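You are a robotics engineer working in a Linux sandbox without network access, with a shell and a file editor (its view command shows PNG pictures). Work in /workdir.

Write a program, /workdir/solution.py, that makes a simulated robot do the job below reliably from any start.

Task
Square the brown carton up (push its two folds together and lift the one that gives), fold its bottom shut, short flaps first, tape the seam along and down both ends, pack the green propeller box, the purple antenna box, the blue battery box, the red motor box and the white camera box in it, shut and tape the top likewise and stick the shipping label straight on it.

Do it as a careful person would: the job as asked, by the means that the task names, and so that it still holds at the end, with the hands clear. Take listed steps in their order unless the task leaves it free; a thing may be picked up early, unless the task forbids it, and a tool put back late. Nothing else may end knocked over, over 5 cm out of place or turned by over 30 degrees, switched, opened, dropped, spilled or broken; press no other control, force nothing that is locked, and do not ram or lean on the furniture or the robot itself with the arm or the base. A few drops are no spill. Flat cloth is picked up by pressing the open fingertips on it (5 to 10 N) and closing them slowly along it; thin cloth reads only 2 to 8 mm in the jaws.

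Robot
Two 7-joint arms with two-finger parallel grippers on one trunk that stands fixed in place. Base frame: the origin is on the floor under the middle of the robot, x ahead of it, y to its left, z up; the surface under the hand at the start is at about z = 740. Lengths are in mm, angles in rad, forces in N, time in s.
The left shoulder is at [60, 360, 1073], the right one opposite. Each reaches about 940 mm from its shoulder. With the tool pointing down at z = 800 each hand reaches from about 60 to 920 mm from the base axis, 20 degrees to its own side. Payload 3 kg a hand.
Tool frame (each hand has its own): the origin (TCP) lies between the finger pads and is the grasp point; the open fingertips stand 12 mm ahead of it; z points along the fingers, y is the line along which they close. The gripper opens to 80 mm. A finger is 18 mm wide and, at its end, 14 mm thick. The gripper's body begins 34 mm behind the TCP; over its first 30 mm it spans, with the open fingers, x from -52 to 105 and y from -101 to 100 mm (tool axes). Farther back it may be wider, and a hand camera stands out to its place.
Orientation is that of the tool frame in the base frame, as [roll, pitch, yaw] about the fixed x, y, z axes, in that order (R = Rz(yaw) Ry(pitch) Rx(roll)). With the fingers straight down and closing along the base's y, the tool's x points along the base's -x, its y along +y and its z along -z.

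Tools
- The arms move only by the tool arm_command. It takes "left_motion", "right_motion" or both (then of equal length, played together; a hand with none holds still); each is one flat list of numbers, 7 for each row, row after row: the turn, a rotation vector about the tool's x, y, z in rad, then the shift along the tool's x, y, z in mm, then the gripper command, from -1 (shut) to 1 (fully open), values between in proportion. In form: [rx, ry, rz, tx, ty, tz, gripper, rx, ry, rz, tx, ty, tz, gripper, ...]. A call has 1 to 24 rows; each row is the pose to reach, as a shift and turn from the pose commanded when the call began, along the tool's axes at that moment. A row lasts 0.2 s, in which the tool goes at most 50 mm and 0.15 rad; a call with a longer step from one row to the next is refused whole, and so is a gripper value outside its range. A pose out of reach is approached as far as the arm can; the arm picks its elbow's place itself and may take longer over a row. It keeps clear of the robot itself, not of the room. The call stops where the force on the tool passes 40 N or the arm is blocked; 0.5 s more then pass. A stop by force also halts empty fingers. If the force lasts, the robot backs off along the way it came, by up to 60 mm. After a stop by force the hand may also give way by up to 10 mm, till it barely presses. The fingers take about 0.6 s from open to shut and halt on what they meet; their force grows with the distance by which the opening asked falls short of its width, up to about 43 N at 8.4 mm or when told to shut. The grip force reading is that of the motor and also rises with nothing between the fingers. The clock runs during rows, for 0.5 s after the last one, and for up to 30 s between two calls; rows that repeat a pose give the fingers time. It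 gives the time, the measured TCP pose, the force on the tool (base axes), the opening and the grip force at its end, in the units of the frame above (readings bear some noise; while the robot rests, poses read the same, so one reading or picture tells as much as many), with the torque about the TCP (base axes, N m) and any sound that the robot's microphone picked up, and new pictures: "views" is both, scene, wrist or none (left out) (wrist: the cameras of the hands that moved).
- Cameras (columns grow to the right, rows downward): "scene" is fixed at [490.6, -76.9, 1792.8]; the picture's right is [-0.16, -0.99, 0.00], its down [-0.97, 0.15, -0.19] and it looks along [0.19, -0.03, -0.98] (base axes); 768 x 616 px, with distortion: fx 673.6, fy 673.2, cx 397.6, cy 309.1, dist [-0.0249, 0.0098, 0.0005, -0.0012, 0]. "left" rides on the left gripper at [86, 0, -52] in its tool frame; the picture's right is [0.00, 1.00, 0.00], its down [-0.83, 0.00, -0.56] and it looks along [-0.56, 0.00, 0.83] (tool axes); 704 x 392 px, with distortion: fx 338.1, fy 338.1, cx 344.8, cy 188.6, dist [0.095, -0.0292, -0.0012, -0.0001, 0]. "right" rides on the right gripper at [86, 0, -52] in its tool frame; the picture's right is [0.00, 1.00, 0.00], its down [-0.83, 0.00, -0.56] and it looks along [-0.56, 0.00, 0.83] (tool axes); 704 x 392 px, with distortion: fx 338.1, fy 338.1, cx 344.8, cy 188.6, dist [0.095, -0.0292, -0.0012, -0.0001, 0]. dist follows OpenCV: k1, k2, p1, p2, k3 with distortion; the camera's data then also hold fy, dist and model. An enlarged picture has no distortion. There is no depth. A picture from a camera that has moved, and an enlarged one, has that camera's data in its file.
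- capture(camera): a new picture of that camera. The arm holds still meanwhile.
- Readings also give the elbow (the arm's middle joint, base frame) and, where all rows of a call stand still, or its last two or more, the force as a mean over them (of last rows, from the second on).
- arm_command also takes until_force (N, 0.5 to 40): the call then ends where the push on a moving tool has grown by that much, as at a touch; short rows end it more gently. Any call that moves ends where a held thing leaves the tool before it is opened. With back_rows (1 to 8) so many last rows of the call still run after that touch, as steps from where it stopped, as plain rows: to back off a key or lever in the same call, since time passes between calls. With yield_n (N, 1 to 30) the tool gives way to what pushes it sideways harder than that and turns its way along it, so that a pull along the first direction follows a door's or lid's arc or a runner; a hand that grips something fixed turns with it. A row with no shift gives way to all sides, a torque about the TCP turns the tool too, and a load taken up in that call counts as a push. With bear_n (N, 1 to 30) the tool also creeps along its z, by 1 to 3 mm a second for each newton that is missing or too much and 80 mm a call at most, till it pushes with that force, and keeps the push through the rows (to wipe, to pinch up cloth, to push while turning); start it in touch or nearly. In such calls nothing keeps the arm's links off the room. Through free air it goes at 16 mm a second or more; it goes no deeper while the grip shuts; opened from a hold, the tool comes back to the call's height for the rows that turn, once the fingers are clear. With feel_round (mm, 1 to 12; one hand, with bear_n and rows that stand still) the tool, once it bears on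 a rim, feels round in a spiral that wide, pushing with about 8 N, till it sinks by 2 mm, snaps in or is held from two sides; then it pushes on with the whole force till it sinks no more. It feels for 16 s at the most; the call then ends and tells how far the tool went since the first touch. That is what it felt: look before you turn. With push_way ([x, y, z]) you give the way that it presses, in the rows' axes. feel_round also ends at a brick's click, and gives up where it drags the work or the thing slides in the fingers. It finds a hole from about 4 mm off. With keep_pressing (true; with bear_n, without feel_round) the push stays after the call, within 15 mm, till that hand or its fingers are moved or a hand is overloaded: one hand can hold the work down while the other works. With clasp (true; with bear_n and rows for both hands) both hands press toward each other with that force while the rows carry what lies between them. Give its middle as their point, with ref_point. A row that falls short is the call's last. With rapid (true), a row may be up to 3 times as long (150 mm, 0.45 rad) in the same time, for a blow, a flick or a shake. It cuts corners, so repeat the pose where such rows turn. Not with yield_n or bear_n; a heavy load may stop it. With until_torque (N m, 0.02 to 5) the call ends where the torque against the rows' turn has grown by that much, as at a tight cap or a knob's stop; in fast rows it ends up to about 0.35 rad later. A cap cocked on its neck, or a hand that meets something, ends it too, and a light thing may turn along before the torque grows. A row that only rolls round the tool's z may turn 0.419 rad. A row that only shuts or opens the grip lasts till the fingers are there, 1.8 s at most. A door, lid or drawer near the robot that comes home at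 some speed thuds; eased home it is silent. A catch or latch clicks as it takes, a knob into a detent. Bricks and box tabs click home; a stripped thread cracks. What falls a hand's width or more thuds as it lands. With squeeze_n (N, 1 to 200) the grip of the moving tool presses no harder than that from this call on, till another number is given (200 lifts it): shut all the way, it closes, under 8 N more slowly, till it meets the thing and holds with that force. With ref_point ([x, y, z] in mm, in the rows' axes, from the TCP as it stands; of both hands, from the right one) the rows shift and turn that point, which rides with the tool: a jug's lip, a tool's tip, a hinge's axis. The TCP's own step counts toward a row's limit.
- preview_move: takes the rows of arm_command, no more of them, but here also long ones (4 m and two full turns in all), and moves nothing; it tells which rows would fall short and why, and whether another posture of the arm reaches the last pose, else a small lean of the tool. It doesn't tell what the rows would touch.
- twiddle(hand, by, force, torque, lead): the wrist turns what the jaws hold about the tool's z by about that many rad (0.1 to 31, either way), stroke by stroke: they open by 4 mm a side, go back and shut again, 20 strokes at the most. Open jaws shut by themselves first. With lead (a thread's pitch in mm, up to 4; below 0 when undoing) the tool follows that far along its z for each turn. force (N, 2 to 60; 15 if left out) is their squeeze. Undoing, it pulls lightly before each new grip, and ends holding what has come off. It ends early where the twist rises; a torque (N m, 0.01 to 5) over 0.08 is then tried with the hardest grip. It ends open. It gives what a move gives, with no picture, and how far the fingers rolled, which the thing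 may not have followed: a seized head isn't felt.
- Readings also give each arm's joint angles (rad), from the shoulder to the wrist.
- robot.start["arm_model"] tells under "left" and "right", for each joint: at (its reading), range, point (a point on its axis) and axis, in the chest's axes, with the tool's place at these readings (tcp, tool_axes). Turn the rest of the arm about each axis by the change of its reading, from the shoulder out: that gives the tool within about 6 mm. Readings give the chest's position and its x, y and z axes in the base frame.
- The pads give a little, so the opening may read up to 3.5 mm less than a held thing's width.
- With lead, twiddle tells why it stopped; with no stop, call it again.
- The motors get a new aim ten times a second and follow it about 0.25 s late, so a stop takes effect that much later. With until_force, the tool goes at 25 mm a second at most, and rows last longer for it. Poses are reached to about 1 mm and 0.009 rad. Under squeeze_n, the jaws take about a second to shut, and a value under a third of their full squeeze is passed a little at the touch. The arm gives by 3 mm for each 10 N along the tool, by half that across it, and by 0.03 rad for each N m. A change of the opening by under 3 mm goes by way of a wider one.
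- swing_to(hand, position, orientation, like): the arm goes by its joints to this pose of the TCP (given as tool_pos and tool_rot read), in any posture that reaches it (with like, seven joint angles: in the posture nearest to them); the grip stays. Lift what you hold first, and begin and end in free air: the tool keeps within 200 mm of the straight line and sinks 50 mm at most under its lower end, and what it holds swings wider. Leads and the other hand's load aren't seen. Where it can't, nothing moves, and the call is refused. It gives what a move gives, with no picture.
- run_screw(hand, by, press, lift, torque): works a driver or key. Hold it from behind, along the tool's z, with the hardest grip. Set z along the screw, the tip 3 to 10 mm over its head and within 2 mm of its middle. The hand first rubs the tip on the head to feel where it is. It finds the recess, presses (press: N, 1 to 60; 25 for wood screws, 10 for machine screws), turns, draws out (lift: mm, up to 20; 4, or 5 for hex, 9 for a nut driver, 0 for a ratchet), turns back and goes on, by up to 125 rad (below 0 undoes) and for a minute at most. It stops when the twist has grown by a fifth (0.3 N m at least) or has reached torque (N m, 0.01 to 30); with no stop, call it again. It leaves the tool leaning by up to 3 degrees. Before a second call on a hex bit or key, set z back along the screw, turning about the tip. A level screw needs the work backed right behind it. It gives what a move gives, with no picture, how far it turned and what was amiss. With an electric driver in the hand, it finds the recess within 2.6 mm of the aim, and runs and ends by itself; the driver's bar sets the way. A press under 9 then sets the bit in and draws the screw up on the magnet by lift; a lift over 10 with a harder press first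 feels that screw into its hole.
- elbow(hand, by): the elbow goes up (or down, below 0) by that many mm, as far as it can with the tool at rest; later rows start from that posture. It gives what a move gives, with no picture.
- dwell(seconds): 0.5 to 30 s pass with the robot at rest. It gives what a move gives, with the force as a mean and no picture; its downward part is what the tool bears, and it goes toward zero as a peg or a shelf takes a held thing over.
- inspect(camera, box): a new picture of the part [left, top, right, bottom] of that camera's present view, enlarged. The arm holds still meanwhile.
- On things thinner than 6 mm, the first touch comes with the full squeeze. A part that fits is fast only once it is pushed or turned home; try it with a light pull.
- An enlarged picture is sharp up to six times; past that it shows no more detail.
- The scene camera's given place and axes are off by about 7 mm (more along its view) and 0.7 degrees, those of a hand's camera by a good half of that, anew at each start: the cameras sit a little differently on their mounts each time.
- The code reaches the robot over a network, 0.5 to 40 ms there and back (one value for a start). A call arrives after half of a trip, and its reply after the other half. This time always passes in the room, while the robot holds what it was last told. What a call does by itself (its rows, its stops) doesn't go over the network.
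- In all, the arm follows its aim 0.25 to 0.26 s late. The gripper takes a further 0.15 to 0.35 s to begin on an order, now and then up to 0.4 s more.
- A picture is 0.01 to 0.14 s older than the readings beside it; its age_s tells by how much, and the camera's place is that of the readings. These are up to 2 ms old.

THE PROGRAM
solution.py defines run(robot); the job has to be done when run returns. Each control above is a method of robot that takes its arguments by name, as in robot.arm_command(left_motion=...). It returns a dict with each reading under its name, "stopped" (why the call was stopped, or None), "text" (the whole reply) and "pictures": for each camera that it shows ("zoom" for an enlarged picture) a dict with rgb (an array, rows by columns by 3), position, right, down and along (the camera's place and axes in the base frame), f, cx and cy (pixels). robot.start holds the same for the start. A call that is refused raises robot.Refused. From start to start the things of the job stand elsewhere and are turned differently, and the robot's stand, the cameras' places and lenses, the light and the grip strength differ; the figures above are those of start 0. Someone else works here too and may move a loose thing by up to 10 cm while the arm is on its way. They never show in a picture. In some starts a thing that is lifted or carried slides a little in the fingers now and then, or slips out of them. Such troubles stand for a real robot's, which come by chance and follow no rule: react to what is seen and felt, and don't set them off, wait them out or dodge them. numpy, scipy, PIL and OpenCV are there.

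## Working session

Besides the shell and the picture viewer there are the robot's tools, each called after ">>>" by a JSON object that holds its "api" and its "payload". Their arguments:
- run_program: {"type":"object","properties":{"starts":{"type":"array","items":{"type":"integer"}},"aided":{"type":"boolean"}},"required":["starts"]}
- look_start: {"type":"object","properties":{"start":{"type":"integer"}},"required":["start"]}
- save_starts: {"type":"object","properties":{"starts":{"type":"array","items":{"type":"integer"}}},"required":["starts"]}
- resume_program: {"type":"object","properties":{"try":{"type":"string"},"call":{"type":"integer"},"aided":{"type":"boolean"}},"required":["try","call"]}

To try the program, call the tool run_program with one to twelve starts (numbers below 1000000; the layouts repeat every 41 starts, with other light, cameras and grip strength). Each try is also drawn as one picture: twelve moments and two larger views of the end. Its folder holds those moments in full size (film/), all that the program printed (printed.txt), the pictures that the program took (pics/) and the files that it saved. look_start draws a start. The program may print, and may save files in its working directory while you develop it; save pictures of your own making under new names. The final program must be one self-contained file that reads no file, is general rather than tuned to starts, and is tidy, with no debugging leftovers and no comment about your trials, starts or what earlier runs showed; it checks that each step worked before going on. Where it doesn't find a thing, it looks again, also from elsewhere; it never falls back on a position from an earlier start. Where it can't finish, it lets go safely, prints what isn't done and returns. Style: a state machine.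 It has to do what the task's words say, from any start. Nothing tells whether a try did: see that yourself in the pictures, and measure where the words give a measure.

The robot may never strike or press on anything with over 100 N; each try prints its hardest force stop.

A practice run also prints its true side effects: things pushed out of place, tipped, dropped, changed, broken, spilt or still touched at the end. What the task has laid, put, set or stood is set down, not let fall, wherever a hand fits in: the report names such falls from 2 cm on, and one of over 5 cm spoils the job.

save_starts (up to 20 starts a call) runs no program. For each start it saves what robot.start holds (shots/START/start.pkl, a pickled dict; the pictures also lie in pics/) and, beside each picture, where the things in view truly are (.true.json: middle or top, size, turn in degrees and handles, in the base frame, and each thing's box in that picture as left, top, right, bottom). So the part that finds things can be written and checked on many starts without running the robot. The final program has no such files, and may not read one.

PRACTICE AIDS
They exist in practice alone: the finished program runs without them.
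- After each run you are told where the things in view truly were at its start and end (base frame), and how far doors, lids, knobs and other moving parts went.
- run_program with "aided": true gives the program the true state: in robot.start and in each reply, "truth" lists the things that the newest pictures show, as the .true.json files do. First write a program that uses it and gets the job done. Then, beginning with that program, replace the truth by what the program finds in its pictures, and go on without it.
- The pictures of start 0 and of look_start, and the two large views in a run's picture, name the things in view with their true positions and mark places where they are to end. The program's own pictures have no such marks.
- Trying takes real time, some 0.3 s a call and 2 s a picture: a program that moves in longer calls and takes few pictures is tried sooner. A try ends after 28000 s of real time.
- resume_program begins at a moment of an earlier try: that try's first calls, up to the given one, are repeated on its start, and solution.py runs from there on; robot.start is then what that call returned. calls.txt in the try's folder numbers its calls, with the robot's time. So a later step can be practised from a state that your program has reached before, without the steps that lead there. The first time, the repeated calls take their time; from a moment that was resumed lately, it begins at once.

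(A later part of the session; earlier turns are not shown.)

```bash
cd /workdir && cat src/40_paths* src/50_arms*
```

```text
# ---------------------------------------------------------------- hand poses and paths

DOWN = np.diag([-1.0, 1.0, -1.0])       # fingers down, closing along y, the camera toward -x
SHOULDERS = {hand: np.array([60, 360 * SIDE[hand], 1073]) for hand in HANDS}
CAMERA = np.array([86, 0, -52.0])       # in the tool's frame
GAZE = unit([-.45, 0, .89])             # the middle of the picture's part above the fingers
HIGH = TABLE + 370                      # clear of everything on the table
GUN_GRIP = np.array([-40, -17.6, 0])    # in the gun's frame
ROLLER = np.array([142, -51, 0])
ROLLER_RADIUS = 12.0
FAR_WALL = HALF_LONG + CARD / 2 + ROLLER_RADIUS     # the roller's x on an end wall
FAR_LEAN, NEAR_LEAN = 10.0, -50.0       # of the gun at the two end walls
CUTTING_LEAN = -29.0                    # brings the blade to the near wall
WALL_TAPE = 65.0                        # how far down the end walls the tape goes
STAND_OFFSET = 42.0                     # of the clasp from the lying carton's middle, upward
FLIP_OFFSET = 21.0                      # of the clasp from half the walls' height, toward the top


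class Pose(namedtuple('Pose', 'point axes opening', defaults=[None])):
    """A pose of a tool; an opening of None leaves the fingers as they are."""

    def shifted(self, by):
        return self._replace(point=self.point + by)

    def back(self, by):
        return self.shifted(-by * self.axes[:, 2])

    def raised(self, z):
        return self._replace(point=at_height(self.point, max(z, self.point[2])))

    def righted(self, degrees):
        """Turned so that the fingers point more downward; level fingers turn by the whole angle."""
        turn = Rotation.from_rotvec(np.cross(Z, self.axes[:, 2]) * np.radians(degrees))
        return self._replace(axes=turn.as_matrix() @ self.axes)

    def opened(self, opening):
        return self._replace(opening=opening)

    def within(self, place):
        return Pose(place.all(self.point), place.axes @ self.axes, self.opening)

    def carried(self, old, new):
        """The same pose relative to a thing that went from one place to another."""
        return Pose(old.local(self.point), old.axes.T @ self.axes, self.opening).within(new)


def fingertip(point, axes, opening=None, x=0.0, y=0.0):
    """The pose that brings the spot (x, y) of the fingertips' plane to a point."""
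    return Pose(np.asarray(point, float) - axes @ [x, y, 12], axes, opening)


def downward(azimuth=0.0, pitch=0.0):
    return rot(Z, azimuth) @ rot(Y, pitch) @ DOWN


def sideways(hand, lean, twist=0.0):
    """The hand comes from its own side, leaning by this much from upright, the camera on top."""
    return rot(Y, twist) @ rot(X, -SIDE[hand] * lean) @ downward(90 * SIDE[hand])


def gaze(point, axes, distance):
    """The pose from which the hand's camera sees a point."""
    return Pose(point - axes @ (CAMERA + GAZE * distance), axes, 80)


def azimuth_of(axes):
    return np.degrees(np.arctan2(-axes[0, 1], axes[1, 1]))


def easy_posture(hand, pose):
    """The joint angles (rad) that reach a pose with the elbow about on top, and how strained they are."""
    s, z = SIDE[hand], pose.axes[:, 2]
    last = np.linspace(-3.35, 1.8, 52)
    out = -np.outer(np.cos(last), pose.axes[:, 0]) - s * np.outer(np.sin(last), pose.axes[:, 1])
    hinge = np.outer(np.cos(last), pose.axes[:, 1]) - s * np.outer(np.sin(last), pose.axes[:, 0])
    wrist = pose.back(207).point - 88 * out - SHOULDERS[hand]
    span, level = np.linalg.norm(wrist, axis=1), np.hypot(wrist[:, 0], wrist[:, 1])
    dip = np.arccos(np.minimum((span ** 2 + 47600) / (786 * span), 1)) + .21 - np.arcsin(wrist[:, 2] / span)
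    ahead = wrist * [1, 1, 0] / level[:, None]
    forearm = ahead * np.cos(dip)[:, None] - np.outer(np.sin(dip), Z)
    over = ahead * np.sin(dip)[:, None] + np.outer(np.cos(dip), Z)
    roll = -s * np.arctan2((hinge * over).sum(1), ahead[:, 0] * hinge[:, 1] - ahead[:, 1] * hinge[:, 0])
    bend = np.arctan2((forearm * out).sum(1), forearm @ z)
    strain = np.abs((forearm * hinge).sum(1)) + np.maximum(np.abs(roll) - 2.3, 0) + np.maximum(-.15 - bend, 0)
    strain += np.maximum(240 - span, 0) / 100 + np.maximum(span - 712, 0) / 20
    k = np.argmin(strain + .08 * np.abs(roll))
    return np.array([-s * np.arctan2(wrist[k, 1], wrist[k, 0]), .1, 0, 2.1, roll[k], bend[k], last[k]]), strain[k]


def wrist_turn(hand, joints):
    """The turn from the forearm to the tool."""
    return Rotation.from_euler('ZYZ', joints[4:] * [-SIDE[hand], 1, -SIDE[hand]])


def reach_left(hand, pose):
    """How much farther the arm could stretch."""
    x, y, z = (SHOULDERS[hand] - pose.back(207).point) @ pose.axes
    return 715 - np.hypot(np.hypot(x, y) - 88, z)


def drawn_in(hand, pose):
    """The pose, shifted toward the shoulder as far as needed to reach it."""
    while reach_left(hand, pose) < 15:
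        pose = pose.shifted(10 * unit(at_height(SHOULDERS[hand] - pose.point, 0)))
    return pose


def hand_balls(pose):
    """The hand and wrist as rows of centre and radius."""
    half = (80 if pose.opening is None else pose.opening) / 2
    balls = [(0, y, z, 22) for y in (-79, -52, -26, 0, 26, 52, 79) for z in (-56, -84)]
    balls += [(-34, 0, -60, 20), (50, 0, -72, 18), (91, 0, -62, 24), (0, 0, -132, 50), (0, 0, -215, 95)]
    for s in (-1, 1):
        balls += [(0, s * (half + 7), 4, 8), (0, s * (half + 13), -11, 11), (0, s * (half + 14), -26, 12)]
        balls += [(x, s * 93, -42, 9) for x in (-11, 11)]
    balls = np.array(balls, float)
    balls[:, :3] = pose.point + balls[:, :3] @ pose.axes.T
    return balls


def block_balls(blocks, spacing=25):
    """Points on the edges of blocks, as balls without radius."""
    lines = np.concatenate([b.edges() for b in blocks])
    points = np.vstack([points_on(lines, *sample_lines(lines, spacing)), *(b.corners() for b in blocks)])
    return np.column_stack([points, np.zeros(len(points))])


def balls_along(poses):
    return np.vstack([hand_balls(pose) for pose in poses])


def balls_within(balls, place):
    return np.column_stack([place.all(balls[:, :3]), balls[:, 3]])


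def clearance(balls, blocks):
    return min((np.min(b.distance(balls[:, :3]) - balls[:, 3]) for b in blocks), default=np.inf)


def fold_pose(hand, angle, lift, bite):
    """A hand at its fold of the flat carton, opened to an angle, in the flat carton's frame.

    With a lift of 0 the long panel lies on the table, with 1 the two folds are level.
    """
    opened = np.radians(angle)
    rise = lift * np.arctan2(150 * np.sin(opened), 210 + 150 * np.cos(opened))
    hinge = np.array([0, -30, TABLE + np.interp(angle, [10, 60], [4.0, 6.6])])
    left = hinge + 210 * np.array([0, np.cos(rise), np.sin(rise)])
    right = hinge + 150 * np.array([0, -np.cos(opened - rise), np.sin(opened - rise)])
    inward = unit(right - left) * bite
    if hand == 'left':
        lean = np.clip(angle - np.degrees(rise) - 15, 8, np.interp(lift, [.3, 1], [35, 75]))
        return fingertip(left + inward, rot(X, -lean) @ downward(-90), 50, -9)
    return fingertip(right - inward, rot(X, np.interp(angle, [10, 60], [8, 30])) @ downward(90), 50, -9)


def squaring_path(hand):
    """Push the folds together, lift the one that gives, go on past square and come back."""
    stages = [(angle, np.clip((angle - 15) / 30, 0, 1)) for angle in (2, 2, 5, 8, 11, *range(15, 136, 5))]
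    stages += [(angle, 1) for angle in range(130, 109, -5)] + [(105, .8), (105, .6), (102, .4), (100, .3), (96, .2)]
    return [fold_pose(hand, angle, lift, np.interp(angle, [8, 25, 40], [9, 2, 0])) for angle, lift in stages]


def clasp_pose(hand, half, z, twist, lean=68):
    """A hand with both fingertips on a wall that is half a width from the middle."""
    return fingertip([0, SIDE[hand] * (half + 9 * abs(np.cos(np.radians(lean)))), z], sideways(hand, lean, twist), 60)


def flip_pose(hand, half, z, twist):
    return clasp_pose(hand, half, z, twist, np.interp(abs(twist), [0, 180], [68, 122]))


def short_flap_pose(hand, attitude, inward, up, roll=15):
    """One finger at a short flap, inward and up from its hinge, in the frame of the carton's long axis."""
    s, azimuth = (SIDE[hand], -90) if attitude == 'inverted' else (-SIDE[hand], -90 * SIDE[hand])
    axes = rot(Y, roll * s) @ downward(azimuth)
    point = [s * (HALF_LONG - inward), 0, MIDDLE[attitude] + SHORT_HINGE + up]
    return fingertip(point, axes, 80, y=-40 * s * np.sign(axes[0, 1]))


def short_flap_path(hand, attitude):
    """Fold a short flap in. The empty carton's flaps are bent far past flat, so that they stay down."""
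    stages = [(-38, 115, 5), (-38, 48, 5), (-25, 48, 8), (0, 44), (20, 32), (29, 15), (29, 0), (29, -9)]
    if attitude == 'inverted':
        stages += [(29, -15), (24, -30, 10), (18, -32, 7), (14, -32, 5), (10, -32, 3.5), (6, -32, 2),
                   *[(2, -32, 0)] * 4, (20, -25, 10), (29, -10)]
    return [short_flap_pose(hand, attitude, *stage) for stage in stages + [(29, 20), (20, 60, 10), (0, 115, 5)]]


def long_flap_pose(hand, attitude, angle, radius, off=0.0, x=82.0, inside=False):
    """The fingertips on the long flap at the hand's side, which is bent inward by an angle."""
    s = SIDE[hand]
    bent = rot(X, s * angle)
    normal = bent @ Y * (-s if inside else s)
    axes = sideways(hand, 45 if inside else 65)
    hinge = np.array([x, s * HALF_SHORT, MIDDLE[attitude] + LONG_HINGE])
    point = hinge + bent @ Z * radius + normal * (CARD / 2 + 9 * abs(axes[:, 0] @ normal) + off)
    return fingertip(point, axes, 40 if inside else 6)


def spreading_path(hand):
    """Bend a long top flap far outward from the inside, so that it stays out of the hand's way."""
    stages = [(0, 150, 20), (0, 100, 20), (0, 68, 20)]
    stages += [(-angle, np.interp(angle, [0, 45, 90], [68, 62, 54])) for angle in range(0, 151, 10)]
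    stages += [(-angle, 54) for angle in range(135, 50, -15)] + [(-40, 150)]
    return [long_flap_pose(hand, 'upright', *stage, x=0, inside=True) for stage in stages]


def closing_path(hand, attitude, angle, x=82.0):
    """Come behind a long flap that stands at an angle, and bend it flat."""
    if angle < -25:
        stages = [(-60, 160), (angle - 25, 105), (angle - 33, 60)]
    else:
        stages = [(0, 130, 60), (0, 45, 40), (min(angle, 45), 45, 18)]
    bends = np.linspace(max(stages[-1][0], -100), 90, int(90 - stages[-1][0]) // 10 + 1)
    stages += [(bend, np.interp(bend, [0, 50], [62 if angle < -25 else 45, 45])) for bend in bends] + [(90, 45, -2)]
    return [long_flap_pose(hand, attitude, *stage, x=x) for stage in stages]


def top_of(attitude):
    return MIDDLE[attitude] + LONG_HINGE + CARD / 2


def straddle_pose(attitude, angle, off=0.0, up=0.0):
    """The left hand bends its long flap with one finger; at 90 degrees the other finger is on the other flap."""
    point = np.array([-80, HALF_SHORT, MIDDLE[attitude] + LONG_HINGE + up]) + rot(X, angle) @ [0, CARD / 2 + off, 37]
    return fingertip(point, DOWN, 80, y=40)


def steady_pose(attitude, up, out=0.0):
    """The left hand holds the carton down beside the seam."""
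    return fingertip([10, 55 + out, top_of(attitude) + up], sideways('left', 65), 50, -9)


def gun_pose(x, z, lean, y=0.0):
    """The right hand with the gun's roller at this place; the handle leans toward +x by the angle."""
    gun = rot(Y, lean) @ np.column_stack([-Z, X, -Y])
    return Pose(np.array([x, y, z]) + gun @ (GUN_GRIP - ROLLER), gun @ DOWN)


def gun_balls(pose):
    """The gun in the hand."""
    balls = np.array([(36, 8, 0, 56), (142, -51, 0, 20), (95, -40, 0, 28), (-90, -17.6, 0, 18), (-140, -17.6, 0, 18)])
    balls[:, :3] = pose.point + (balls[:, :3] - GUN_GRIP) @ (pose.axes @ DOWN).T
    return balls


def label_pinch_pose():
    """The left hand's jaws over and under the label's free end, in the feeder's frame."""
    return fingertip([-35, 0, LABEL_HEIGHT], rot(Y, -55) @ downward(-90), 34)


def label_laying_pose(x, up, opening=None):
    return fingertip([x, 38, top_of('upright') + up], rot(Y, -42) @ downward(-90), opening)


def work_poses():
    """The poses that bound the work round the carton's spot, in its frame: by hand, and with the gun."""
    poses = {}
    for hand in HANDS:
        poses[hand] = [flip_pose(hand, half, MIDDLE['upright'] + FLIP_OFFSET, 0) for half in (75, 110)]
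        poses[hand] += spreading_path(hand)[12:19:3] + closing_path(hand, 'upright', -75)[:5]
        poses[hand] += short_flap_path(hand, 'upright')[:3]
        poses[hand] += [clasp_pose(hand, half, MIDDLE['inverted'], 45).shifted(STAND_OFFSET * X) for half in (105, 140)]
    taping = [gun_pose(x, top_of(attitude) + up, lean) for attitude in MIDDLE for x, up, lean in (
        (FAR_WALL + 14, -WALL_TAPE, FAR_LEAN), (FAR_WALL + 14, 20, FAR_LEAN),
        (-FAR_WALL - 14, 12, NEAR_LEAN), (-FAR_WALL - 30, -WALL_TAPE, NEAR_LEAN))]
    return poses, taping


def within_reach(hand, *poses):
    return all(reach_left(hand, pose) > 12 and easy_posture(hand, pose)[1] < .15 for pose in poses)


def grasps(hand, place, size, pitches, at_end):
    """Ways to take a box, each with a measure of its awkwardness.

    At its end, a box is held by the top edge and hangs low once the hand is upright.
    """
    for quarter, pitch, roll in itertools.product(range(4), pitches, (0, -8, 8)):
        along, across = size[:2] if quarter % 2 == 0 else size[1::-1]
        if across > 50:
            continue
        turned = place.moved(turn=90 * quarter)
        axes = turned.axes @ rot(X, roll) @ downward(0, pitch)
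        if at_end:
            pose = Pose(turned(along / 2, 0, TABLE + size[2]) + axes @ [4, 0, 1], axes, across + 24)
        else:
            pose = Pose(turned(z=TABLE + size[2] - 1), axes, across + 24)
        if within_reach(hand, pose, pose.back(70)):
            yield pose, abs(pitch) / 6 + abs(roll) + abs(wrap(turned.yaw + 90 * SIDE[hand])) / 60


def presses(hand, place, size):
    """Ways to set the shut fingers on a box, each with a measure of its awkwardness."""
    ends = (0, 12 - size[0] / 2, size[0] / 2 - 12)
    for x, azimuth, pitch in itertools.product(ends, range(-180, 180, 30), (0, -20, 20, -32, 32, 45)):
        pose = fingertip(place(x, 0, TABLE + size[2]), downward(azimuth, pitch), 4, -9 * np.sign(pitch))
        if within_reach(hand, pose, pose.back(70)):
            yield pose, abs(x) / 2 + abs(pitch) / 6 + abs(wrap(azimuth + 90 * SIDE[hand])) / 60

# ---------------------------------------------------------------- arms

REST = {hand: Pose(np.array([500, -120 + 460 * SIDE[hand], HIGH]), downward(-60 * SIDE[hand]), 80) for hand in HANDS}


class Trouble(Exception):
    """A step did not go as it should."""


class OutOfReach(Trouble):
    """An arm could not follow its path."""


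class Arms:
    """Moves the hands along poses given in the base frame."""

    def __init__(self, robot):
        self.robot, self.reply = robot, robot.start
        self.aim = {hand: self.pose(hand) for hand in HANDS}

    def pose(self, hand):
        axes = Rotation.from_euler('xyz', self.reply[hand + '_tool_rot']).as_matrix()
        return Pose(np.array(self.reply[hand + '_tool_pos'], float), axes, self.opening(hand))

    def opening(self, hand):
        return self.reply[hand + '_opening']

    def force(self, hand):
        return np.array(self.reply.get(hand + '_mean force', self.reply[hand + '_contact_force']))

    def _resume_from_reading(self, hand):
        self.aim[hand] = self.pose(hand).opened(self.aim[hand].opening)

    def _rows(self, paths, step, turn):
        """Cut the paths into rows. Paths with equally many poses keep in step."""
        legs = {}
        for hand, path in paths.items():
            legs[hand], last = [], self.aim[hand]
            for pose in path:
                pose = pose.opened(last.opening) if pose.opening is None else pose
                way = Rotation.from_matrix(last.axes.T @ pose.axes).as_rotvec()
                count = max(np.linalg.norm(pose.point - last.point) / step, np.degrees(np.linalg.norm(way)) / turn, 1)
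                legs[hand].append((last, pose, way, math.ceil(count)))
                last = pose
        in_step = len({len(path) for path in paths.values()}) == 1
        rows = {hand: [] for hand in paths}
        for hand in paths:
            for k, (last, pose, way, count) in enumerate(legs[hand]):
                count = max(other[k][3] for other in legs.values()) if in_step else count
                for share in np.arange(1, count + 1) / count:
                    rows[hand].append(Pose(last.point + (pose.point - last.point) * share,
                                           last.axes @ Rotation.from_rotvec(way * share).as_matrix(), pose.opening))
        length = max((len(r) for r in rows.values()), default=0)
        return {hand: r + r[-1:] * (length - len(r)) for hand, r in rows.items()}, length

    def move(self, paths, step=48, turn=8.4, loaded=False, **options):
        """Follow a path of poses with each given hand. Tells whether a force that was asked for ended it.

        In free air the move also makes up for the arm's present error; a loaded move keeps the arm's tension.
        """
        if not loaded:
            for hand in paths:
                self._resume_from_reading(hand)
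        rows, length = self._rows(paths, step, turn)
        for first in range(0, length, 24):
            motions = {}
            for hand in paths:
                start, numbers = self.aim[hand], []
                for row in rows[hand][first:first + 24]:
                    numbers += [*Rotation.from_matrix(start.axes.T @ row.axes).as_rotvec(),
                                *(row.point - start.point) @ start.axes, np.clip(row.opening / 40 - 1, -1, 1)]
                    self.aim[hand] = row
                motions[hand + '_motion'] = [float(n) for n in numbers]
            self.reply = self.robot.arm_command(**motions, **options)
            stopped = self.reply['stopped']
            shorts = {hand: np.linalg.norm(self.pose(hand).point - self.aim[hand].point) for hand in paths}
            gave_way = stopped or 'bear_n' in options
            for hand, short in shorts.items():
                if gave_way or short > (7 if f'{hand} hand out of reach' in self.reply['text'] else 25):
                    self._resume_from_reading(hand)
            if max(shorts.values()) > 25 and not gave_way:
                raise OutOfReach(f'the {max(shorts, key=shorts.get)} hand fell {max(shorts.values()):.0f} mm short')
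            if stopped and 'as was asked' in stopped:
                return True
            if stopped:
                raise Trouble(stopped)
        return False

    def go(self, hand, *path, **options):
        return self.move({hand: path}, **options)

    def both(self, path_of, place, **options):
        """Move both hands along the paths that a function gives for each, in a place's frame."""
        return self.move({hand: [pose.within(place) for pose in path_of(hand)] for hand in HANDS}, **options)

    def touch(self, hand, pose, force, **options):
        return self.go(hand, pose, until_force=force, step=3, loaded=True, **options)

    def bear(self, hand, path, way, force, **options):
        """Follow a path while pressing along a way with a force."""
        push_way = [float(n) for n in way @ self.pose(hand).axes]
        self.go(hand, *path, bear_n=force, push_way=push_way, **options)

    def grip(self, hand, opening, **options):
        """Work the fingers where the hand is. Gives the opening that they reach."""
        self.go(hand, *[self.aim[hand].opened(opening)] * 3, loaded=True, **options)
        return self.opening(hand)

    def rise(self, hands, height):
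        """Lift hands to a height. If an arm cannot follow, they are set more upright on the way."""
        def paths(tilt):
            poses = {hand: self.pose(hand).opened(None) for hand in hands}
            return {hand: [drawn_in(hand, pose.righted(tilt).raised(height))] for hand, pose in poses.items()
                    if pose.point[2] < height - 15}

        try:
            self.move(paths(0))
        except OutOfReach:
            self.move(paths(35))

    def joints(self, hand):
        return np.array(self.reply[hand + '_joint angles'])

    def _turning_path(self, hand, pose):
        """A straight path to a pose, along which the wrist's joints turn evenly."""
        start, first, last = self.pose(hand), self.joints(hand), easy_posture(hand, pose)[0]
        forearms = [Rotation.from_matrix(p.axes) * wrist_turn(hand, q).inv() for p, q in ((start, first), (pose, last))]
        sway = (forearms[0].inv() * forearms[1]).as_rotvec()
        path = []
        for share in np.arange(1, 6) / 5:
            turn = forearms[0] * Rotation.from_rotvec(sway * share) * wrist_turn(hand, first + (last - first) * share)
            path.append(Pose(start.point + (pose.point - start.point) * share, turn.as_matrix(), pose.opening))
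        return path

    def _awkward(self, hand, wound):
        """Whether the arm is in a posture from which it may not follow: shoulder wound up or wrist turned over."""
        joints, easy = self.joints(hand), easy_posture(hand, self.pose(hand))[0]
        return abs(joints[2]) > wound or joints[5] < -.2 and abs(joints[4] - easy[4]) > 1.2

    def travel(self, poses, height=HIGH):
        """Bring hands to poses by way of a safe height. An arm that fares badly starts anew from the easy posture."""
        stuck = []
        for last_try in (False, True):
            self.rise(poses, height)
            for hand in poses:
                if hand in stuck or self._awkward(hand, 1.7):
                    self.swing(hand)
            try:
                self.move({hand: self._turning_path(hand, drawn_in(hand, pose.raised(height))) + [pose]
                           for hand, pose in poses.items()})
            except OutOfReach:
                if last_try:
                    raise
            stuck = [hand for hand, pose in poses.items()
                     if self._awkward(hand, 2.3) or np.linalg.norm(self.pose(hand).point - pose.point) > 25]
            if not stuck:
                break
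        for hand in poses:
            self._raise_elbow(hand)

    def _raise_elbow(self, hand):
        """An elbow that has sunk inward would be in the other arm's way."""
        inward = SIDE[hand] * unit(np.cross(self.pose(hand).back(207).point - SHOULDERS[hand], Z))
        if self.joints(hand)[1] > .3 and (self.reply[hand + '_elbow'] - SHOULDERS[hand]) @ inward > 60:
            self.reply = self.robot.elbow(hand=hand, by=150)

    def swing(self, hand):
        """Go by the joints into the easy posture, well out on the hand's own side."""
        aside = REST[hand].shifted(50 * Z)
        self.reply = self.robot.swing_to(
            hand=hand, position=[float(n) for n in aside.point],
            orientation=[float(n) for n in Rotation.from_matrix(aside.axes).as_euler('xyz')],
            like=[float(n) for n in easy_posture(hand, aside)[0]])
        self._resume_from_reading(hand)
        if self.reply['stopped']:
            raise Trouble(self.reply['stopped'])
```

```bash
cd /workdir && sed -n 88,232p src/30_vision.py; cat src/60_planning.py
```

```text
            near = np.ones((2 * spread + 1,) * 2, np.uint8)
            maps = [cv2.GaussianBlur(cv2.dilate(m, near), (0, 0), spread / 2) - cv2.blur(m, (41, 41))
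                    for m in self.edges()]
        else:
            picture = np.log(self.rgb.astype(np.float32) + 12)
            fine, broad = (self.gradient_forms(picture, sigma) for sigma in (.9, 3.))
            maps = []
            for angle in np.arange(EDGE_BINS) * np.pi / EDGE_BINS:
                weights = np.float32([np.cos(angle) ** 2, np.sin(2 * angle), np.sin(angle) ** 2])
                across = np.maximum(fine @ weights, 0)
                along = np.maximum(fine[..., 0] + fine[..., 2] - across, 0)
                sharp = np.sqrt(across) - .7 * np.sqrt(along) - np.sqrt(np.maximum(broad @ weights, 0))
                sharp = np.maximum(sharp - .003, 0)
                maps.append(sharp / (sharp + .025))
        self.maps['edges', spread] = np.where(self.valid, np.array(maps), np.float32(UNSEEN))
        return self.maps['edges', spread]

    @staticmethod
    def gradient_forms(picture, sigma):
        smooth = cv2.GaussianBlur(picture, (0, 0), sigma)
        du, dv = (cv2.Sobel(smooth, cv2.CV_32F, *order, scale=1 / 8) for order in ((1, 0), (0, 1)))
        return np.stack([cv2.transform(p, np.full((1, 3), 1 / 3)) for p in (du * du, du * dv, dv * dv)], -1)

    def index(self, pixels):
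        u = np.clip(pixels[..., 0] + .5, 0, self.width - 1).astype(np.int32)
        return np.clip(pixels[..., 1] + .5, 0, self.height - 1).astype(np.int32), u

    def sweep(self, points, shifts):
        """The pixels' flat indices of points (columns) under each of many shifts (rows)."""
        a, b = np.float32((points - self.eye) @ self.axes).T, np.float32(shifts @ self.axes).T[..., None]
        nearness = 1 / np.maximum(a[2] + b[2], 1)
        u, v = (np.clip((a[k] + b[k]) * nearness * float(self.focal[k]) + float(self.centre[k] + .5), 0, size - 1)
                for k, size in enumerate((self.width, self.height)))
        return v.astype(np.int32) * self.width + u.astype(np.int32)

    def tones_at(self, points):
        rows, columns = self.index(self.project(points))
        return self.tones()[:, rows, columns]

    def colour_at(self, name, points):
        return self.colour(name)[self.index(self.project(points))]

    def crossings(self, points, tangents):
        """For points of edges: their pixels, the normals in the picture and the normals' bins."""
        pixels = self.project(points)
        way = self.project(points + tangents) - pixels
        normals = unit(np.stack([-way[:, 1], way[:, 0] + 1e-9], -1))
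        bins = np.round(np.arctan2(normals[:, 1], normals[:, 0]) * EDGE_BINS / np.pi).astype(int) % EDGE_BINS
        return pixels, normals, bins

    def edges_at(self, pixels, bins):
        """Edge evidence at pixels (points by offsets), interpolated."""
        u = np.clip(pixels[..., 0], 0, self.width - 1)
        v = np.clip(pixels[..., 1], 0, self.height - 1) + bins[:, None] * self.height
        return cv2.remap(self.edges().reshape(-1, self.width), u.astype(np.float32), v.astype(np.float32),
                         cv2.INTER_LINEAR)

    def blobs(self, name, z, least):
        """Where the larger patches of a colour lie, if at this height."""
        mask = cv2.morphologyEx((self.colour(name) > .5).astype(np.uint8), cv2.MORPH_CLOSE, np.ones((5, 5), np.uint8))
        _, _, stats, centres = cv2.connectedComponentsWithStats(mask)
        found = []
        for area, centre in zip(stats[1:, cv2.CC_STAT_AREA], centres[1:]):
            point = self.on_plane(centre, z)
            size = area * (np.linalg.norm(point - self.eye) / self.focal[0]) ** 2
            if size > least:
                found.append((point, size))
        return found


def in_sight(view, points, blocks):
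    pulled = points + unit(view.eye - points) * .8
    free = np.ones(len(points), bool)
    for block in blocks:
        free &= ~block.grown(-.05).blocks_sight(view.eye, pulled)
    return free


def placed(blocks, place):
    return [b.carried(place(), place.axes) for b in blocks]


def visible_edges(view, shape, place, screens=(), thin=1):
    """The samples of a shape's edges that nothing hides from this view."""
    which, share = sample_lines(shape.lines, shape.spacing * thin)
    points = place.all(points_on(shape.lines, which, share))
    free = in_sight(view, points, placed(shape.blocks, place) + list(screens))
    return which[free], share[free]


def colour_probes(view, shape, place, screens=()):
    """Local points that should show a colour (+1), and points just outside the outline that should not (-1)."""
    probes = [(name, points, 1) for name, points in shape.spots]
    eye = place.local(view.eye)
    for block in shape.blocks:
        if block.colour:
            rim = shape.spacing
            inner, outer = block.grown(-rim).edges(), block.grown(rim).edges()
            inner, outer = (points_on(e, *sample_lines(e, 3 * rim)) for e in (inner, outer))
            probes += [(block.colour, inner, 1),
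                       (block.colour, outer[~block.grown(rim / 2).blocks_sight(eye, outer, np.inf)], -1)]
    probes = [(n, p[in_sight(view, place.all(p), screens)], s) for n, p, s in probes]
    return [p for p in probes if len(p[1])]


def colour_score(view, probes, place, shifts):
    """How well the colours agree, from -1 to 1, for each shift of the place."""
    total, count = np.zeros(len(shifts)), 0
    for name, points, sign in probes:
        total += sign * view.colour(name).take(view.sweep(place.all(points), shifts)).mean(1)
        count += sign > 0
    return total / max(count, 1)


def search(shape, views, about, radius, turns, screens=(), keep=3):
    """The most likely places within a radius of a place, with headings turned by the given angles."""
    step = max(shape.spacing * .8, radius / 25)
    steps = np.arange(-(radius // step), radius // step + 1) * step
    shifts = np.array([(x, y, 0) for x in steps for y in steps])
    scores = np.zeros((len(turns), len(shifts)))
    for view in views:
        spread = int(np.clip(.6 * step * view.focal[0] / np.linalg.norm(view.eye - about(z=TABLE + 40)), 2, 12))
        for row, turn in zip(scores, turns):
            place = about.moved(turn=turn)
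            which, share = visible_edges(view, shape, place, screens, thin=2.5)
            if len(which):
                points = place.all(points_on(shape.lines, which, share))
                bins = view.crossings(points, unit(np.diff(shape.lines[which], axis=1)[:, 0]) @ place.axes.T)[2]
                row += view.edges(spread).take(view.sweep(points, shifts) + bins * view.valid.size).mean(1)
            row += .5 * colour_score(view, colour_probes(view, shape, place, screens), place, shifts)
    found = []
    for rank in np.argsort(scores, axis=None)[:-300:-1]:
        turn, shift = np.unravel_index(rank, scores.shape)
        place = Place(*(about.xy + shifts[shift, :2]), about.yaw + turns[turn])
        if all(place.gap(p) > 2.5 * step or abs(wrap(place.yaw - p.yaw)) > 15 for p in found):
            found.append(place)
        if len(found) == keep:
            break
    return found


def align(lines_of, values, spans, views, samples_of):
    """Refine parameters till the lines that they give lie on the pictures' edges.

    The first three parameters are searched together and the others one by one, in narrowing ranges.

# ---------------------------------------------------------------- planning

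WORK_POSES, TAPING_POSES = work_poses()
SPREAD = (0, 0, -75, -75)       # the top flaps during packing
# Per box: the pitch at which it is taken by its end (None: upright, in the middle), and the hand's x and y in the
# carton. The two long boxes go on the floor and the others on top of them, where the fingers can set them down.
PACKING = {'green': (24, 34, -26), 'purple': (28, 28, 26), 'blue': (None, 12, 26),
           'red': (None, 25, -24), 'white': (None, -25, -25)}
Move = namedtuple('Move', 'name hand lifted pose place')


class Table:
    """What stands where, and the places and grasps that follow from it."""

    def __init__(self):
        self.edge = None
        self.shapes = {'gun': gun_shape(), 'feeder': feeder_shape(), 'board': board_shape(), 'shirts': shirts_shape()}
        self.sizes = dict(BOXES)
        self.places = {}
        self.spot = None            # where the carton is worked on

    def shape(self, name):
        return self.shapes.get(name) or box_shape(name, self.sizes[name])

    def hull(self, name):
        return placed(self.shape(name).hull, self.places[name])

    def blocks(self, without=()):
        return [block for name in self.places if name not in without for block in self.hull(name)]

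    def fixtures(self, without=()):
        return self.blocks((*BOXES, *without))

    def loose_boxes(self):
        return [name for name in BOXES if name in self.places]

    def work_balls(self):
        """The room that the hands, the gun and the carton need, in the frame of the spot."""
        hands = balls_along(WORK_POSES['left'] + WORK_POSES['right'])
        turning = np.column_stack([circle(0, 0, TABLE + 5, 138, 30), np.zeros(30)])
        floor = np.array([(x, y, TABLE + 5, 20) for x in range(-100, 101, 40) for y in range(-70, 71, 35)])
        gun = np.vstack([balls_along(p.opened(22) for p in TAPING_POSES)] + [gun_balls(p) for p in TAPING_POSES])
        return np.vstack([hands, turning, floor]), gun

    def choose_spot(self):
        """The place for the carton with the most room and reach to spare."""
        hands, gun = self.work_balls()
        pinch = label_pinch_pose().within(self.places['feeder'])
        pinch = balls_along([pinch, pinch.back(50)])
        shut = [Block.spanning((-109, 109), (-79, 79), (TABLE, top_of('upright')))]
        filling = [Pose(np.array([x, -26, TABLE + 72]), downward(180 * (x < 0))) for x in (-35, 35)]
        fixtures, but_gun = self.fixtures(), self.fixtures(['gun'])

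        def spare(spot):
            reach = [reach_left('right', p.within(spot)) for p in TAPING_POSES + WORK_POSES['right'][-3:]]
            reach += [reach_left('left', p.within(spot)) for p in filling]
            rooms = [min(reach) - 5, 478 - max(reach), spot.x - 130 - self.edge]
            if min(rooms) > -10:
                rooms += [clearance(balls_within(hands, spot), fixtures), clearance(balls_within(gun, spot), but_gun),
                          clearance(pinch, placed(shut, spot))]
            return -np.log(np.exp(-np.array(rooms) / 8).sum()) * 8 - 100 * (len(rooms) == 3) - abs(spot.yaw - 10) / 5

        spots = itertools.product(range(490, 611, 12), range(-290, -30, 15), range(-5, 31, 5))
        self.spot = max((Place(*spot) for spot in spots), key=spare)
        return spare(self.spot)

    def squaring_balls(self):
        """The room needed to square the carton and to clasp it, in the flat carton's frame."""
        poses = [pose for hand in HANDS for pose in squaring_path(hand)[::4] + [fold_pose(hand, 2, 0, -12)]]
        poses += [clasp_pose(hand, half, TABLE + 120, -45).shifted(62 * Y) for hand in HANDS for half in (105, 140)]
        return np.vstack([balls_along(poses), block_balls(flat_shape().hull)])

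    def choose_squaring_place(self):
        balls, fixtures = self.squaring_balls(), self.fixtures()

        def worth(place):
            room = min(clearance(balls_within(balls, place), fixtures), place.x - self.edge - 85, 25)
            return room - (place.gap(Place(max(self.spot.x - 60, 480), self.spot.y - 50, 0)) + 4 * abs(place.yaw)) / 15

        places = itertools.product(range(440, 581, 20), range(-350, -49, 15), (-16, -8, 0, 8, 16))
        return max((Place(*place) for place in places), key=worth)

    @staticmethod
    def sweep(route):
        rim = block_balls(flat_shape().hull, 20)
        rim = rim[rim[:, 2] > TABLE + 10]
        return np.vstack([balls_within(rim, a.toward(b, share)) for a, b in zip(route, route[1:])
                          for share in np.linspace(0, 1, 2 + int(a.gap(b) / 15 + abs(a.yaw - b.yaw) / 4))])

    def choose_route(self, start, goal):
        """A way to slide the flat carton that touches no fixture and few boxes."""
        start = start._replace(yaw=goal.yaw + wrap(start.yaw - goal.yaw))
        fixtures = self.fixtures()

        def cost(route):
            balls = self.sweep(route)
            struck = sum(clearance(balls, self.hull(name)) < 8 for name in self.loose_boxes())
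            length = sum(a.gap(b) for a, b in zip(route, route[1:]))
            return 20 * max(0, 8 - clearance(balls, fixtures)) + 10 * struck + length / 25

        routes = [[start, goal]]
        for x, y in itertools.product((-50, 0, 50), (-50, 0, 50, 100)):
            middle = Place(max(goal.x + x, self.edge + 75), goal.y + y, 0)
            routes.append([start, middle._replace(yaw=start.yaw), middle._replace(yaw=goal.yaw), goal])
        return min(routes, key=cost)

    @staticmethod
    def roomiest(options, obstacles):
        """The best of some ways to take hold of a thing, or None if none is free."""
        best, most = None, -np.inf
        for pose, awkward in sorted(options, key=lambda option: option[1]):
            if 15 - awkward > most:
                balls = balls_along([pose, pose.back(30), pose.back(70), pose.shifted(40 * Z), pose.shifted(90 * Z)])
                room = min(clearance(balls, obstacles), np.min(balls[:, 2] - balls[:, 3]) - TABLE, 15)
                if room > 4 and room - awkward > most:
                    best, most = pose, room - awkward
        return best

    def packing_grasp(self, name, place, carton):
        """The grasp with which a box can go straight into the carton, once those before it are packed."""
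        pitch = PACKING[name][0]
        before = list(BOXES)[:list(BOXES).index(name) + 1]
        obstacles = self.blocks(before) + placed(carton_shape('upright', SPREAD).blocks, carton)
        return self.roomiest(grasps('left', place, self.sizes[name], [pitch or 0], pitch is not None), obstacles)

    def lifting_grasp(self, hand, name, place, obstacles):
        return self.roomiest(grasps(hand, place, self.sizes[name], (0, 15, -15, 30, -30, 45, -45), False), obstacles)

    def rim(self, name, place):
        return block_balls(placed(self.shape(name).hull, place), 12)

    def lifts(self, hand, name, obstacles, good):
        """Moves that lift a box to a good, free place."""
        here = self.places[name]
        grasp = self.lifting_grasp(hand, name, here, obstacles)
        if grasp is None:
            return
        places = [Place(x, y, here.yaw + azimuth - azimuth_of(grasp.axes)) for azimuth in (45, 0, -45, -90, -135, -180)
                  for x in np.arange(max(self.edge + 70, 330), self.edge + 420, 25)
                  for y in np.arange(self.spot.y + 125, self.places['shirts'].y + 130, 25)]
        for place in sorted(places, key=lambda p: p.gap(here) + abs(wrap(p.yaw - here.yaw)) / 2):
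            pose = grasp.carried(here, place)
            if (within_reach(hand, pose, pose.back(70)) and clearance(self.rim(name, place), obstacles) > 45
                    and clearance(balls_along([pose, pose.back(50)]), obstacles) > 10 and good(place)):
                yield Move(name, hand, True, grasp, place)

    def drags(self, hand, name, obstacles, good):
        """Moves that draw a box along the table to a good place, by a fingertip on its top."""
        here = self.places[name]
        least = min(clearance(self.rim(name, here), obstacles) - 1, 8)
        options = [option for option in presses(hand, here, self.sizes[name]) if self.roomiest([option], obstacles)]
        for length, way in itertools.product((35, 60, 100, 150, 200) if options else (), circle(0, 0, 0, 1, 16)):
            track = [Place(*(here() + way * d)[:2], here.yaw) for d in np.linspace(length, 0, length // 12)]
            if (track[0].x > self.edge + 60 and clearance(self.rim(name, track[0]), obstacles) > 12
                    and clearance(np.vstack([self.rim(name, p) for p in track]), obstacles) > least and good(track[0])):
                for pose, _ in sorted(options, key=lambda option: option[1]):
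                    path = [pose.carried(here, place) for place in track]
                    if within_reach(hand, path[0]) and clearance(balls_along(path[::2]), obstacles) > 4:
                        yield Move(name, hand, False, pose.shifted(-3 * way), track[0])

    def rearrangement(self, names, good, carton):
        """A move that brings one of some boxes to a good place.

        Failing that, it brings one to where the left hand can lift it, or else takes a neighbour away.
        """
        obstacles = {name: self.blocks([name]) + carton for name in self.loose_boxes()}

        def liftable(name, place):
            return self.lifting_grasp('left', name, place, obstacles[name])

        def gap(place):
            return min(place.gap(self.places[name]) for name in names)

        def aside(name, place):
            return gap(place) > 190 and good(name, place)

        stuck = [name for name in names if not liftable(name, self.places[name])]
        neighbours = [name for name in obstacles if 0 < gap(self.places[name]) < 170]
        neighbours.sort(key=lambda name: gap(self.places[name]))
        for goal, chosen in ((good, names), (liftable, stuck), (aside, neighbours)):
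            for means, hand, name in itertools.product((self.lifts, self.drags), HANDS, chosen):
                for move in means(hand, name, obstacles[name], functools.partial(goal, name)):
                    return move
        raise Trouble('found no way to move the box that is ' + ' or '.join(names))

    def far_boxes(self):
        return [name for name in self.loose_boxes()
                if not any(grasps('left', self.places[name], self.sizes[name], (0, 15, -15), False))]
```

```bash
cd /workdir && sed -n 1,330p src/70_job.py
```

```text
# ---------------------------------------------------------------- the job

SURVEY = [{hand: Pose(np.array([540, y, HIGH + 20]), rot(X, 8 * SIDE[hand]) @ downward(-90 * SIDE[hand]), 80)
           for hand, y in zip(HANDS, ys)} for ys in ((400, -630), (130, -330))]
FACE = {'inverted': 'bottom', 'upright': 'top'}
STEPS = ['square the carton', 'shut the bottom', 'tape the bottom', *(f'pack the {name} box' for name in BOXES),
         'shut the top', 'tape the top', 'stick the label']
RESUME = {'slide': 'clear', 'square': 'assess', 'stand': 'assess', 'flip': 'assess', 'take_gun': 'fold_longs',
          'tape': 'fold_longs', 'stick': 'rub'}       # where to go on after trouble, if not with the same state
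PATIENCE = {'clear': 20, 'pack': 9, 'slide': 6}       # how often a state may run for one step of the job
Carton = namedtuple('Carton', 'attitude place flaps skew', defaults=[(0, 0, 0, 0), 0.0])


def sure(fit):
    return fit is not None and fit.edges > .4 and fit.colour > .3 and fit.seen > .35


class Job:
    """The state machine: each state is a method that gives the name of the next one."""

    def __init__(self, robot):
        self.robot, self.arms, self.table = robot, Arms(robot), Table()
        self.eyes = Eyes(robot, self.arms)
        self.carton = None
        self.squaring_place = self.route = None
        self.loads = {}             # per hand, the pose at which it can set down what it holds
        self.clasping = False
        self.look_alike = {}        # per box, the area of its colour that the carton shows without it
        self.todo = list(STEPS)
        self.visits = Counter()

    def run(self, state='survey'):
        while state:
            self.visits[state, self.todo[0]] += 1
            if self.visits[state, self.todo[0]] > PATIENCE.get(state, 4):
                break
            try:
                state = getattr(self, state)()
            except (Trouble, self.robot.Refused) as trouble:
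                print(f'{state}: {trouble}')
                self.let_go()
                state = RESUME.get(state, state)
        self.let_go()
        print('Not done: ' + ', '.join(self.todo) if self.todo else 'The job is done.')

    def finished(self, step):
        if step in self.todo:
            self.todo.remove(step)

    # ------------------------------------------------------------ looking

    def carton_blocks(self):
        if self.carton.attitude == 'flat':
            return placed(flat_shape().hull, self.carton.place)
        return placed(carton_shape(self.carton.attitude, self.carton.flaps, self.carton.skew).blocks, self.carton.place)

    def travel(self, **poses):
        self.arms.travel(poses, HIGH if self.carton.attitude == 'inverted' else HIGH - 70)

    def pictures_from(self, **poses):
        self.travel(**poses)
        return [self.eyes.look(hand) for hand in poses]

    def watch_pose(self, hand, side_on=None):
        """From the hand's side at the carton, with the wrist turned as it is unless told otherwise."""
        if side_on is None:
            side_on = self.arms.pose(hand).axes[:, 0] @ (SIDE[hand] * Y - Z) < -.5
        axes = sideways(hand, 70) if side_on else downward(-90 * SIDE[hand], -16)
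        middle = {'flat': TABLE, 'lying': TABLE + 80, 'inverted': TABLE + 150, 'upright': TABLE + 90}
        return drawn_in(hand, gaze(self.carton.place(z=middle[self.carton.attitude]), axes, 400))

    def fit_carton(self, views, carton, radius):
        """The carton as these views show it near a guess, and the evidence for it."""
        if carton.attitude == 'flat':
            fit = (find_large(flat_shape(), views, carton.place, radius, np.arange(-180, 180, 6)) if radius
                   else find_near(flat_shape(), views, carton.place))
            return carton._replace(place=fit.place), fit.edges - .1
        fit, flaps, skew = find_carton(views, *carton, radius)
        return Carton(carton.attitude, fit.place, flaps, skew), fit.edges

    def glance(self, views):
        """Correct the carton's place by views taken in the midst of the work, if they show it well. Gives that place."""
        carton, evidence = self.fit_carton(views, self.carton, 0)
        if evidence > .28:
            self.carton = self.carton._replace(place=carton.place)
        return self.carton.place

    def locate_carton(self, views=None, others=()):
        """Find the carton, which may also be in one of some other states. Looks from elsewhere if need be.

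        An open carton shows most edges of a shut one too, so the shut one has to match clearly better.
        """
        for attempt in range(3):
            if attempt or not views:
                views = self.pictures_from(**{hand: self.watch_pose(hand, (None, False, True)[attempt]) for hand in HANDS})
            for radius in (0, 130):
                carton, evidence = max((self.fit_carton(views, guess, radius) for guess in (self.carton, *others)),
                                       key=lambda found: found[1] - .1 * (found[0].flaps == SHUT))
                if evidence > .3:
                    self.carton = carton
                    return views
        raise Trouble('the carton is not to be seen')

    def recognise(self, name, views):
        """Note where these views show a loose thing. Tells whether they do."""
        table, screens = self.table, self.carton_blocks() if self.carton.attitude != 'flat' else ()
        last = table.places.get(name)
        fit = last and find_near(table.shape(name), views, last, screens)
        if not sure(fit) and name in BOXES:
            length, width, height = BOXES[name]
            for size in ((length, width, height), (length, height, width)):
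                fit = find_box(views, name, size, screens)
                if sure(fit):
                    table.sizes[name] = size
                    break
        elif not sure(fit):
            fit = find_gun(views, screens) if name == 'gun' else find_feeder(views)
        if sure(fit):
            table.places[name] = fit.place
        return sure(fit)

    def find(self, name, hand):
        """Look for a thing from where the hand is, then from farther off and from other sides."""
        point = self.table.places[name](z=TABLE) if name in self.table.places else np.array([620, 100, TABLE])
        poses = [drawn_in(hand, gaze(point, downward(azimuth * SIDE[hand]), 460)) for azimuth in (0, -90)]
        if self.recognise(name, [self.eyes.look(hand)]):
            return
        for pose in poses + [poses_of_both[hand] for poses_of_both in SURVEY]:
            if self.recognise(name, self.pictures_from(**{hand: pose})):
                return
        raise Trouble(f'the {name} thing is not to be seen')

    def reach_for(self, name, hand, pose, offset):
        """Bring a hand near its pose at a thing and look again. Gives the corrected pose, or None if the thing has moved."""
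        before, near = self.table.places[name], pose.shifted(offset)
        self.travel(**{hand: near})
        self.find(name, hand)
        now = self.table.places[name]
        stayed = now.gap(before) < 10 and abs(wrap(now.yaw - before.yaw)) < 8
        return pose.carried(before, now) if stayed and np.linalg.norm(self.arms.pose(hand).point - near.point) < 25 else None

    # ------------------------------------------------------------ handling

    def rest(self, hand):
        if np.linalg.norm(self.arms.pose(hand).point - REST[hand].point) > 20:
            self.travel(**{hand: REST[hand]})

    def pick_up(self, hand, pose, width, squeeze):
        self.arms.go(hand, pose.back(35))
        self.arms.go(hand, pose.back(25))
        if self.arms.go(hand, pose, until_force=8, step=5, loaded=True):
            raise Trouble('something is in the way of the fingers')
        if abs(self.arms.grip(hand, 0, squeeze_n=squeeze) + 1.5 - width) > 5:
            raise Trouble(f'the fingers shut to {self.arms.opening(hand):.0f} mm instead of {width} mm')
        self.loads[hand] = pose

    def set_down(self, hand):
        pose = self.loads[hand]
        held = pose.opened(None)
        self.travel(**{hand: held.shifted(35 * Z)})
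        self.arms.go(hand, held.shifted(22 * Z))
        self.arms.touch(hand, held.shifted(-8 * Z), 4)
        del self.loads[hand]
        self.arms.grip(hand, pose.opening)
        self.arms.go(hand, self.arms.pose(hand).back(40).opened(None))

    def press_and_slide(self, hand, path, force):
        """Set the fingertips on a thing and take it along."""
        self.arms.go(hand, path[0].shifted(12 * Z))
        if not self.arms.touch(hand, path[0].shifted(-10 * Z), 3):
            raise Trouble('the fingers found nothing to press on')
        sunk = (self.arms.pose(hand).point - path[0].point) * Z
        self.arms.bear(hand, [pose.shifted(sunk) for pose in path[:1] * 4 + path[1:]], -Z, force, step=12, turn=4)
        self.arms.go(hand, self.arms.pose(hand).shifted(30 * Z).opened(None))

    def rearrange(self, names, good):
        """Make one move that brings some boxes nearer to good places."""
        move = self.table.rearrangement(names, good, self.carton_blocks())
        self.rest('right' if move.hand == 'left' else 'left')
        pose = self.reach_for(move.name, move.hand, move.pose, -70 * move.pose.axes[:, 2])
        if pose is None:
            return
        goal = pose.carried(self.table.places[move.name], move.place)
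        if move.lifted:
            self.pick_up(move.hand, pose, pose.opening - 24, 25)
            self.arms.go(move.hand, pose.shifted(60 * Z).opened(None), step=20, loaded=True)
            self.loads[move.hand] = goal
            self.set_down(move.hand)
        else:
            self.press_and_slide(move.hand, [pose, goal], 4)
        self.table.places[move.name] = move.place
        self.arms.go(move.hand, drawn_in(move.hand, goal.back(90).opened(80)))
        self.find(move.name, move.hand)

    def carry(self, pose_of, half, start, end, lift):
        """Clasp the carton between both hands and set it down anew; start and end are (place, height, twist)."""
        def both(stages, **options):
            self.arms.move({hand: [pose_of(hand, half + gap, z + up, twist).within(place)
                                   for (place, z, twist), gap, up in stages] for hand in HANDS}, **options)

        def on_the_way(share):
            """The wrists turn best while the hands are square to the trunk."""
            place = start[0].toward(end[0], share)
            return (place._replace(yaw=place.yaw * max(0, 1 - 2 * np.sin(np.pi * share))), lift,
                    start[2] + (end[2] - start[2]) * share)

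        self.travel(**{hand: pose_of(hand, half + 60, start[1] + 110, start[2]).within(start[0]) for hand in HANDS})
        both([(start, 45, 40), (start, 30, 0)])
        both([(start, 18, 0)])
        both([(start, -4.5, 0)] * 3, step=6, loaded=True)
        if (self.arms.force('left') - self.arms.force('right')) @ start[0].axes[:, 1] < 4:
            raise Trouble('the hands do not hold the carton')
        self.clasping = True
        both([(on_the_way(share), -4.5, 0) for share in np.linspace(0, 1, 13)] + [(end, -4.5, 8)], step=25, loaded=True)
        both([(end, -4.5, 0)], step=4, loaded=True)
        self.clasping = False
        both([(end, 20, 0), (end, 50, 30)], step=20, loaded=True)
        both([(end, 75, 70), ((end[0]._replace(yaw=0), *end[1:]), 130, 200)])

    def let_go(self):
        """Set down whatever is held, and take both hands clear."""
        arms = self.arms

        def unclasp():
            arms.move({hand: [arms.aim[hand].shifted(-130 * Z)] for hand in HANDS}, until_force=5, step=5, loaded=True)

        def withdraw(hand):
            arms.go(hand, drawn_in(hand, arms.pose(hand).back(25).shifted(10 * Z).opened(None)))

        def unload(hand):
            if hand in self.loads and arms.opening(hand) > 8:
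                arms.rise([hand], HIGH + 60 if self.carton.attitude == 'inverted' else HIGH)
                self.set_down(hand)
            self.loads.pop(hand, None)
            arms.grip(hand, max(arms.opening(hand), 12))

        actions = [unclasp] if self.clasping else []
        actions += [functools.partial(action, hand) for action in (withdraw, unload) for hand in HANDS[::-1]]
        self.clasping = False
        for action in actions + [lambda: arms.travel(REST)]:
            try:
                action()
            except (Trouble, self.robot.Refused) as trouble:
                print(f'while letting go: {trouble}')

    # ------------------------------------------------------------ states

    def survey(self):
        """Calibrate the hands' cameras, find everything and choose where to work."""
        eyes, table = self.eyes, self.table
        mounted = {hand: eyes.mount(hand) for hand in HANDS}
        views = {hand: [] for hand in HANDS}
        for poses in SURVEY:
            self.arms.travel(poses)
            for hand in HANDS:
                mounted[hand] = mounted[hand] or eyes.mount(hand)
                views[hand].append(eyes.look(hand))
        for hand in HANDS:
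            eyes.learn_wood(hand, views[hand])
        flat = find_large(flat_shape(), [views['left'][1], *views['right']], Place(620, -220, 0), 250,
                          np.arange(-180, 180, 6)).place
        self.carton = Carton('flat', flat)
        from_sides = self.locate_carton()
        flat = self.carton.place
        from_front = self.pictures_from(**{hand: gaze(flat(z=TABLE) + 135 * SIDE[hand] * Y, downward(), 400)
                                           for hand in HANDS})
        for hand, *pair in zip(HANDS, from_sides, from_front):
            views[hand] += pair
            eyes.trim(hand, views[hand], flat_shape(), flat)
        self.locate_carton(from_sides + from_front)
        overview = views['left'][:2] + views['right'][:2]
        table.edge = find_table_edge(overview)
        table.places['board'] = find_large(table.shape('board'), [*overview[1:], *from_front], Place(880, -250, 0), 200,
                                           np.arange(-35, 36, 4)).place
        table.places['shirts'] = find_large(table.shape('shirts'), views['left'][:1], Place(700, 350, 0), 200, [0]).place
        for name in ('gun', 'feeder', *BOXES):
            if not self.recognise(name, overview):
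                self.rest('left' if name == 'gun' else 'right')
                self.find(name, 'right' if name == 'gun' else 'left')
        table.choose_spot()
        self.squaring_place = table.choose_squaring_place()
        return 'clear'

    def clear(self):
        """Move the boxes out of the room that the work on the carton needs."""
        table = self.table
        self.route = table.choose_route(self.carton.place, self.squaring_place)
        needed = np.vstack([balls_within(np.vstack(table.work_balls()), table.spot), table.sweep(self.route),
                            balls_within(table.squaring_balls(), self.squaring_place)])

        def room(name, place):
            return clearance(needed, placed(table.shape(name).hull, place))

        names = [name for name in BOXES if room(name, table.places[name]) < 8 or name in table.far_boxes()]
        if names:
            self.rearrange(names, lambda name, place: room(name, place) > 25 and table.packing_grasp(name, place, table.spot))
            return 'clear'
        return 'slide'

    def slide(self):
        """Slide the flat carton to the place where it is squared."""
        before = self.carton.place
        self.locate_carton()
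        here = self.carton.place
        if here.gap(before) > 25:
            return 'clear'
        if here.gap(self.squaring_place) < 15 and abs(wrap(here.yaw - self.squaring_place.yaw)) < 7:
            return 'square'
        route = [here._replace(yaw=self.route[0].yaw + wrap(here.yaw - self.route[0].yaw)), *self.route[1:]]
        quarter = 90 * round((45 - (route[0].yaw + route[-1].yaw) / 2) / 90)
        press = fingertip([0, -25, TABLE + 12], downward(quarter), 80)
        path = [press.within(a.toward(b, share)) for a, b in zip(route, route[1:]) for share in np.linspace(0, 1, 5)]
        self.travel(left=REST['left'], right=path[0].shifted(50 * Z))
        self.press_and_slide('right', path, 12)
        self.carton = self.carton._replace(place=route[-1])
        self.locate_carton()
        self.route = [self.carton.place, self.squaring_place]
        return 'slide'

    def square(self):
        """Push the folds together, lift the one that gives, and bend the carton past square."""
        arms, before = self.arms, self.carton.place
        self.locate_carton(self.pictures_from(**{hand: fold_pose(hand, 2, 0, -10).within(before).shifted(170 * Z).opened(80)
                                                 for hand in HANDS}))
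        place = self.carton.place
        if place.gap(before) > 25:
            return 'clear'
        for gap, up, step in ((14, 20, 48), (10, 5, 10), (7, 1.5, 3), (5, 0, 2)):
            arms.both(lambda hand: [fold_pose(hand, 2, 0, -gap).shifted(up * Z)], place, step=step)
```

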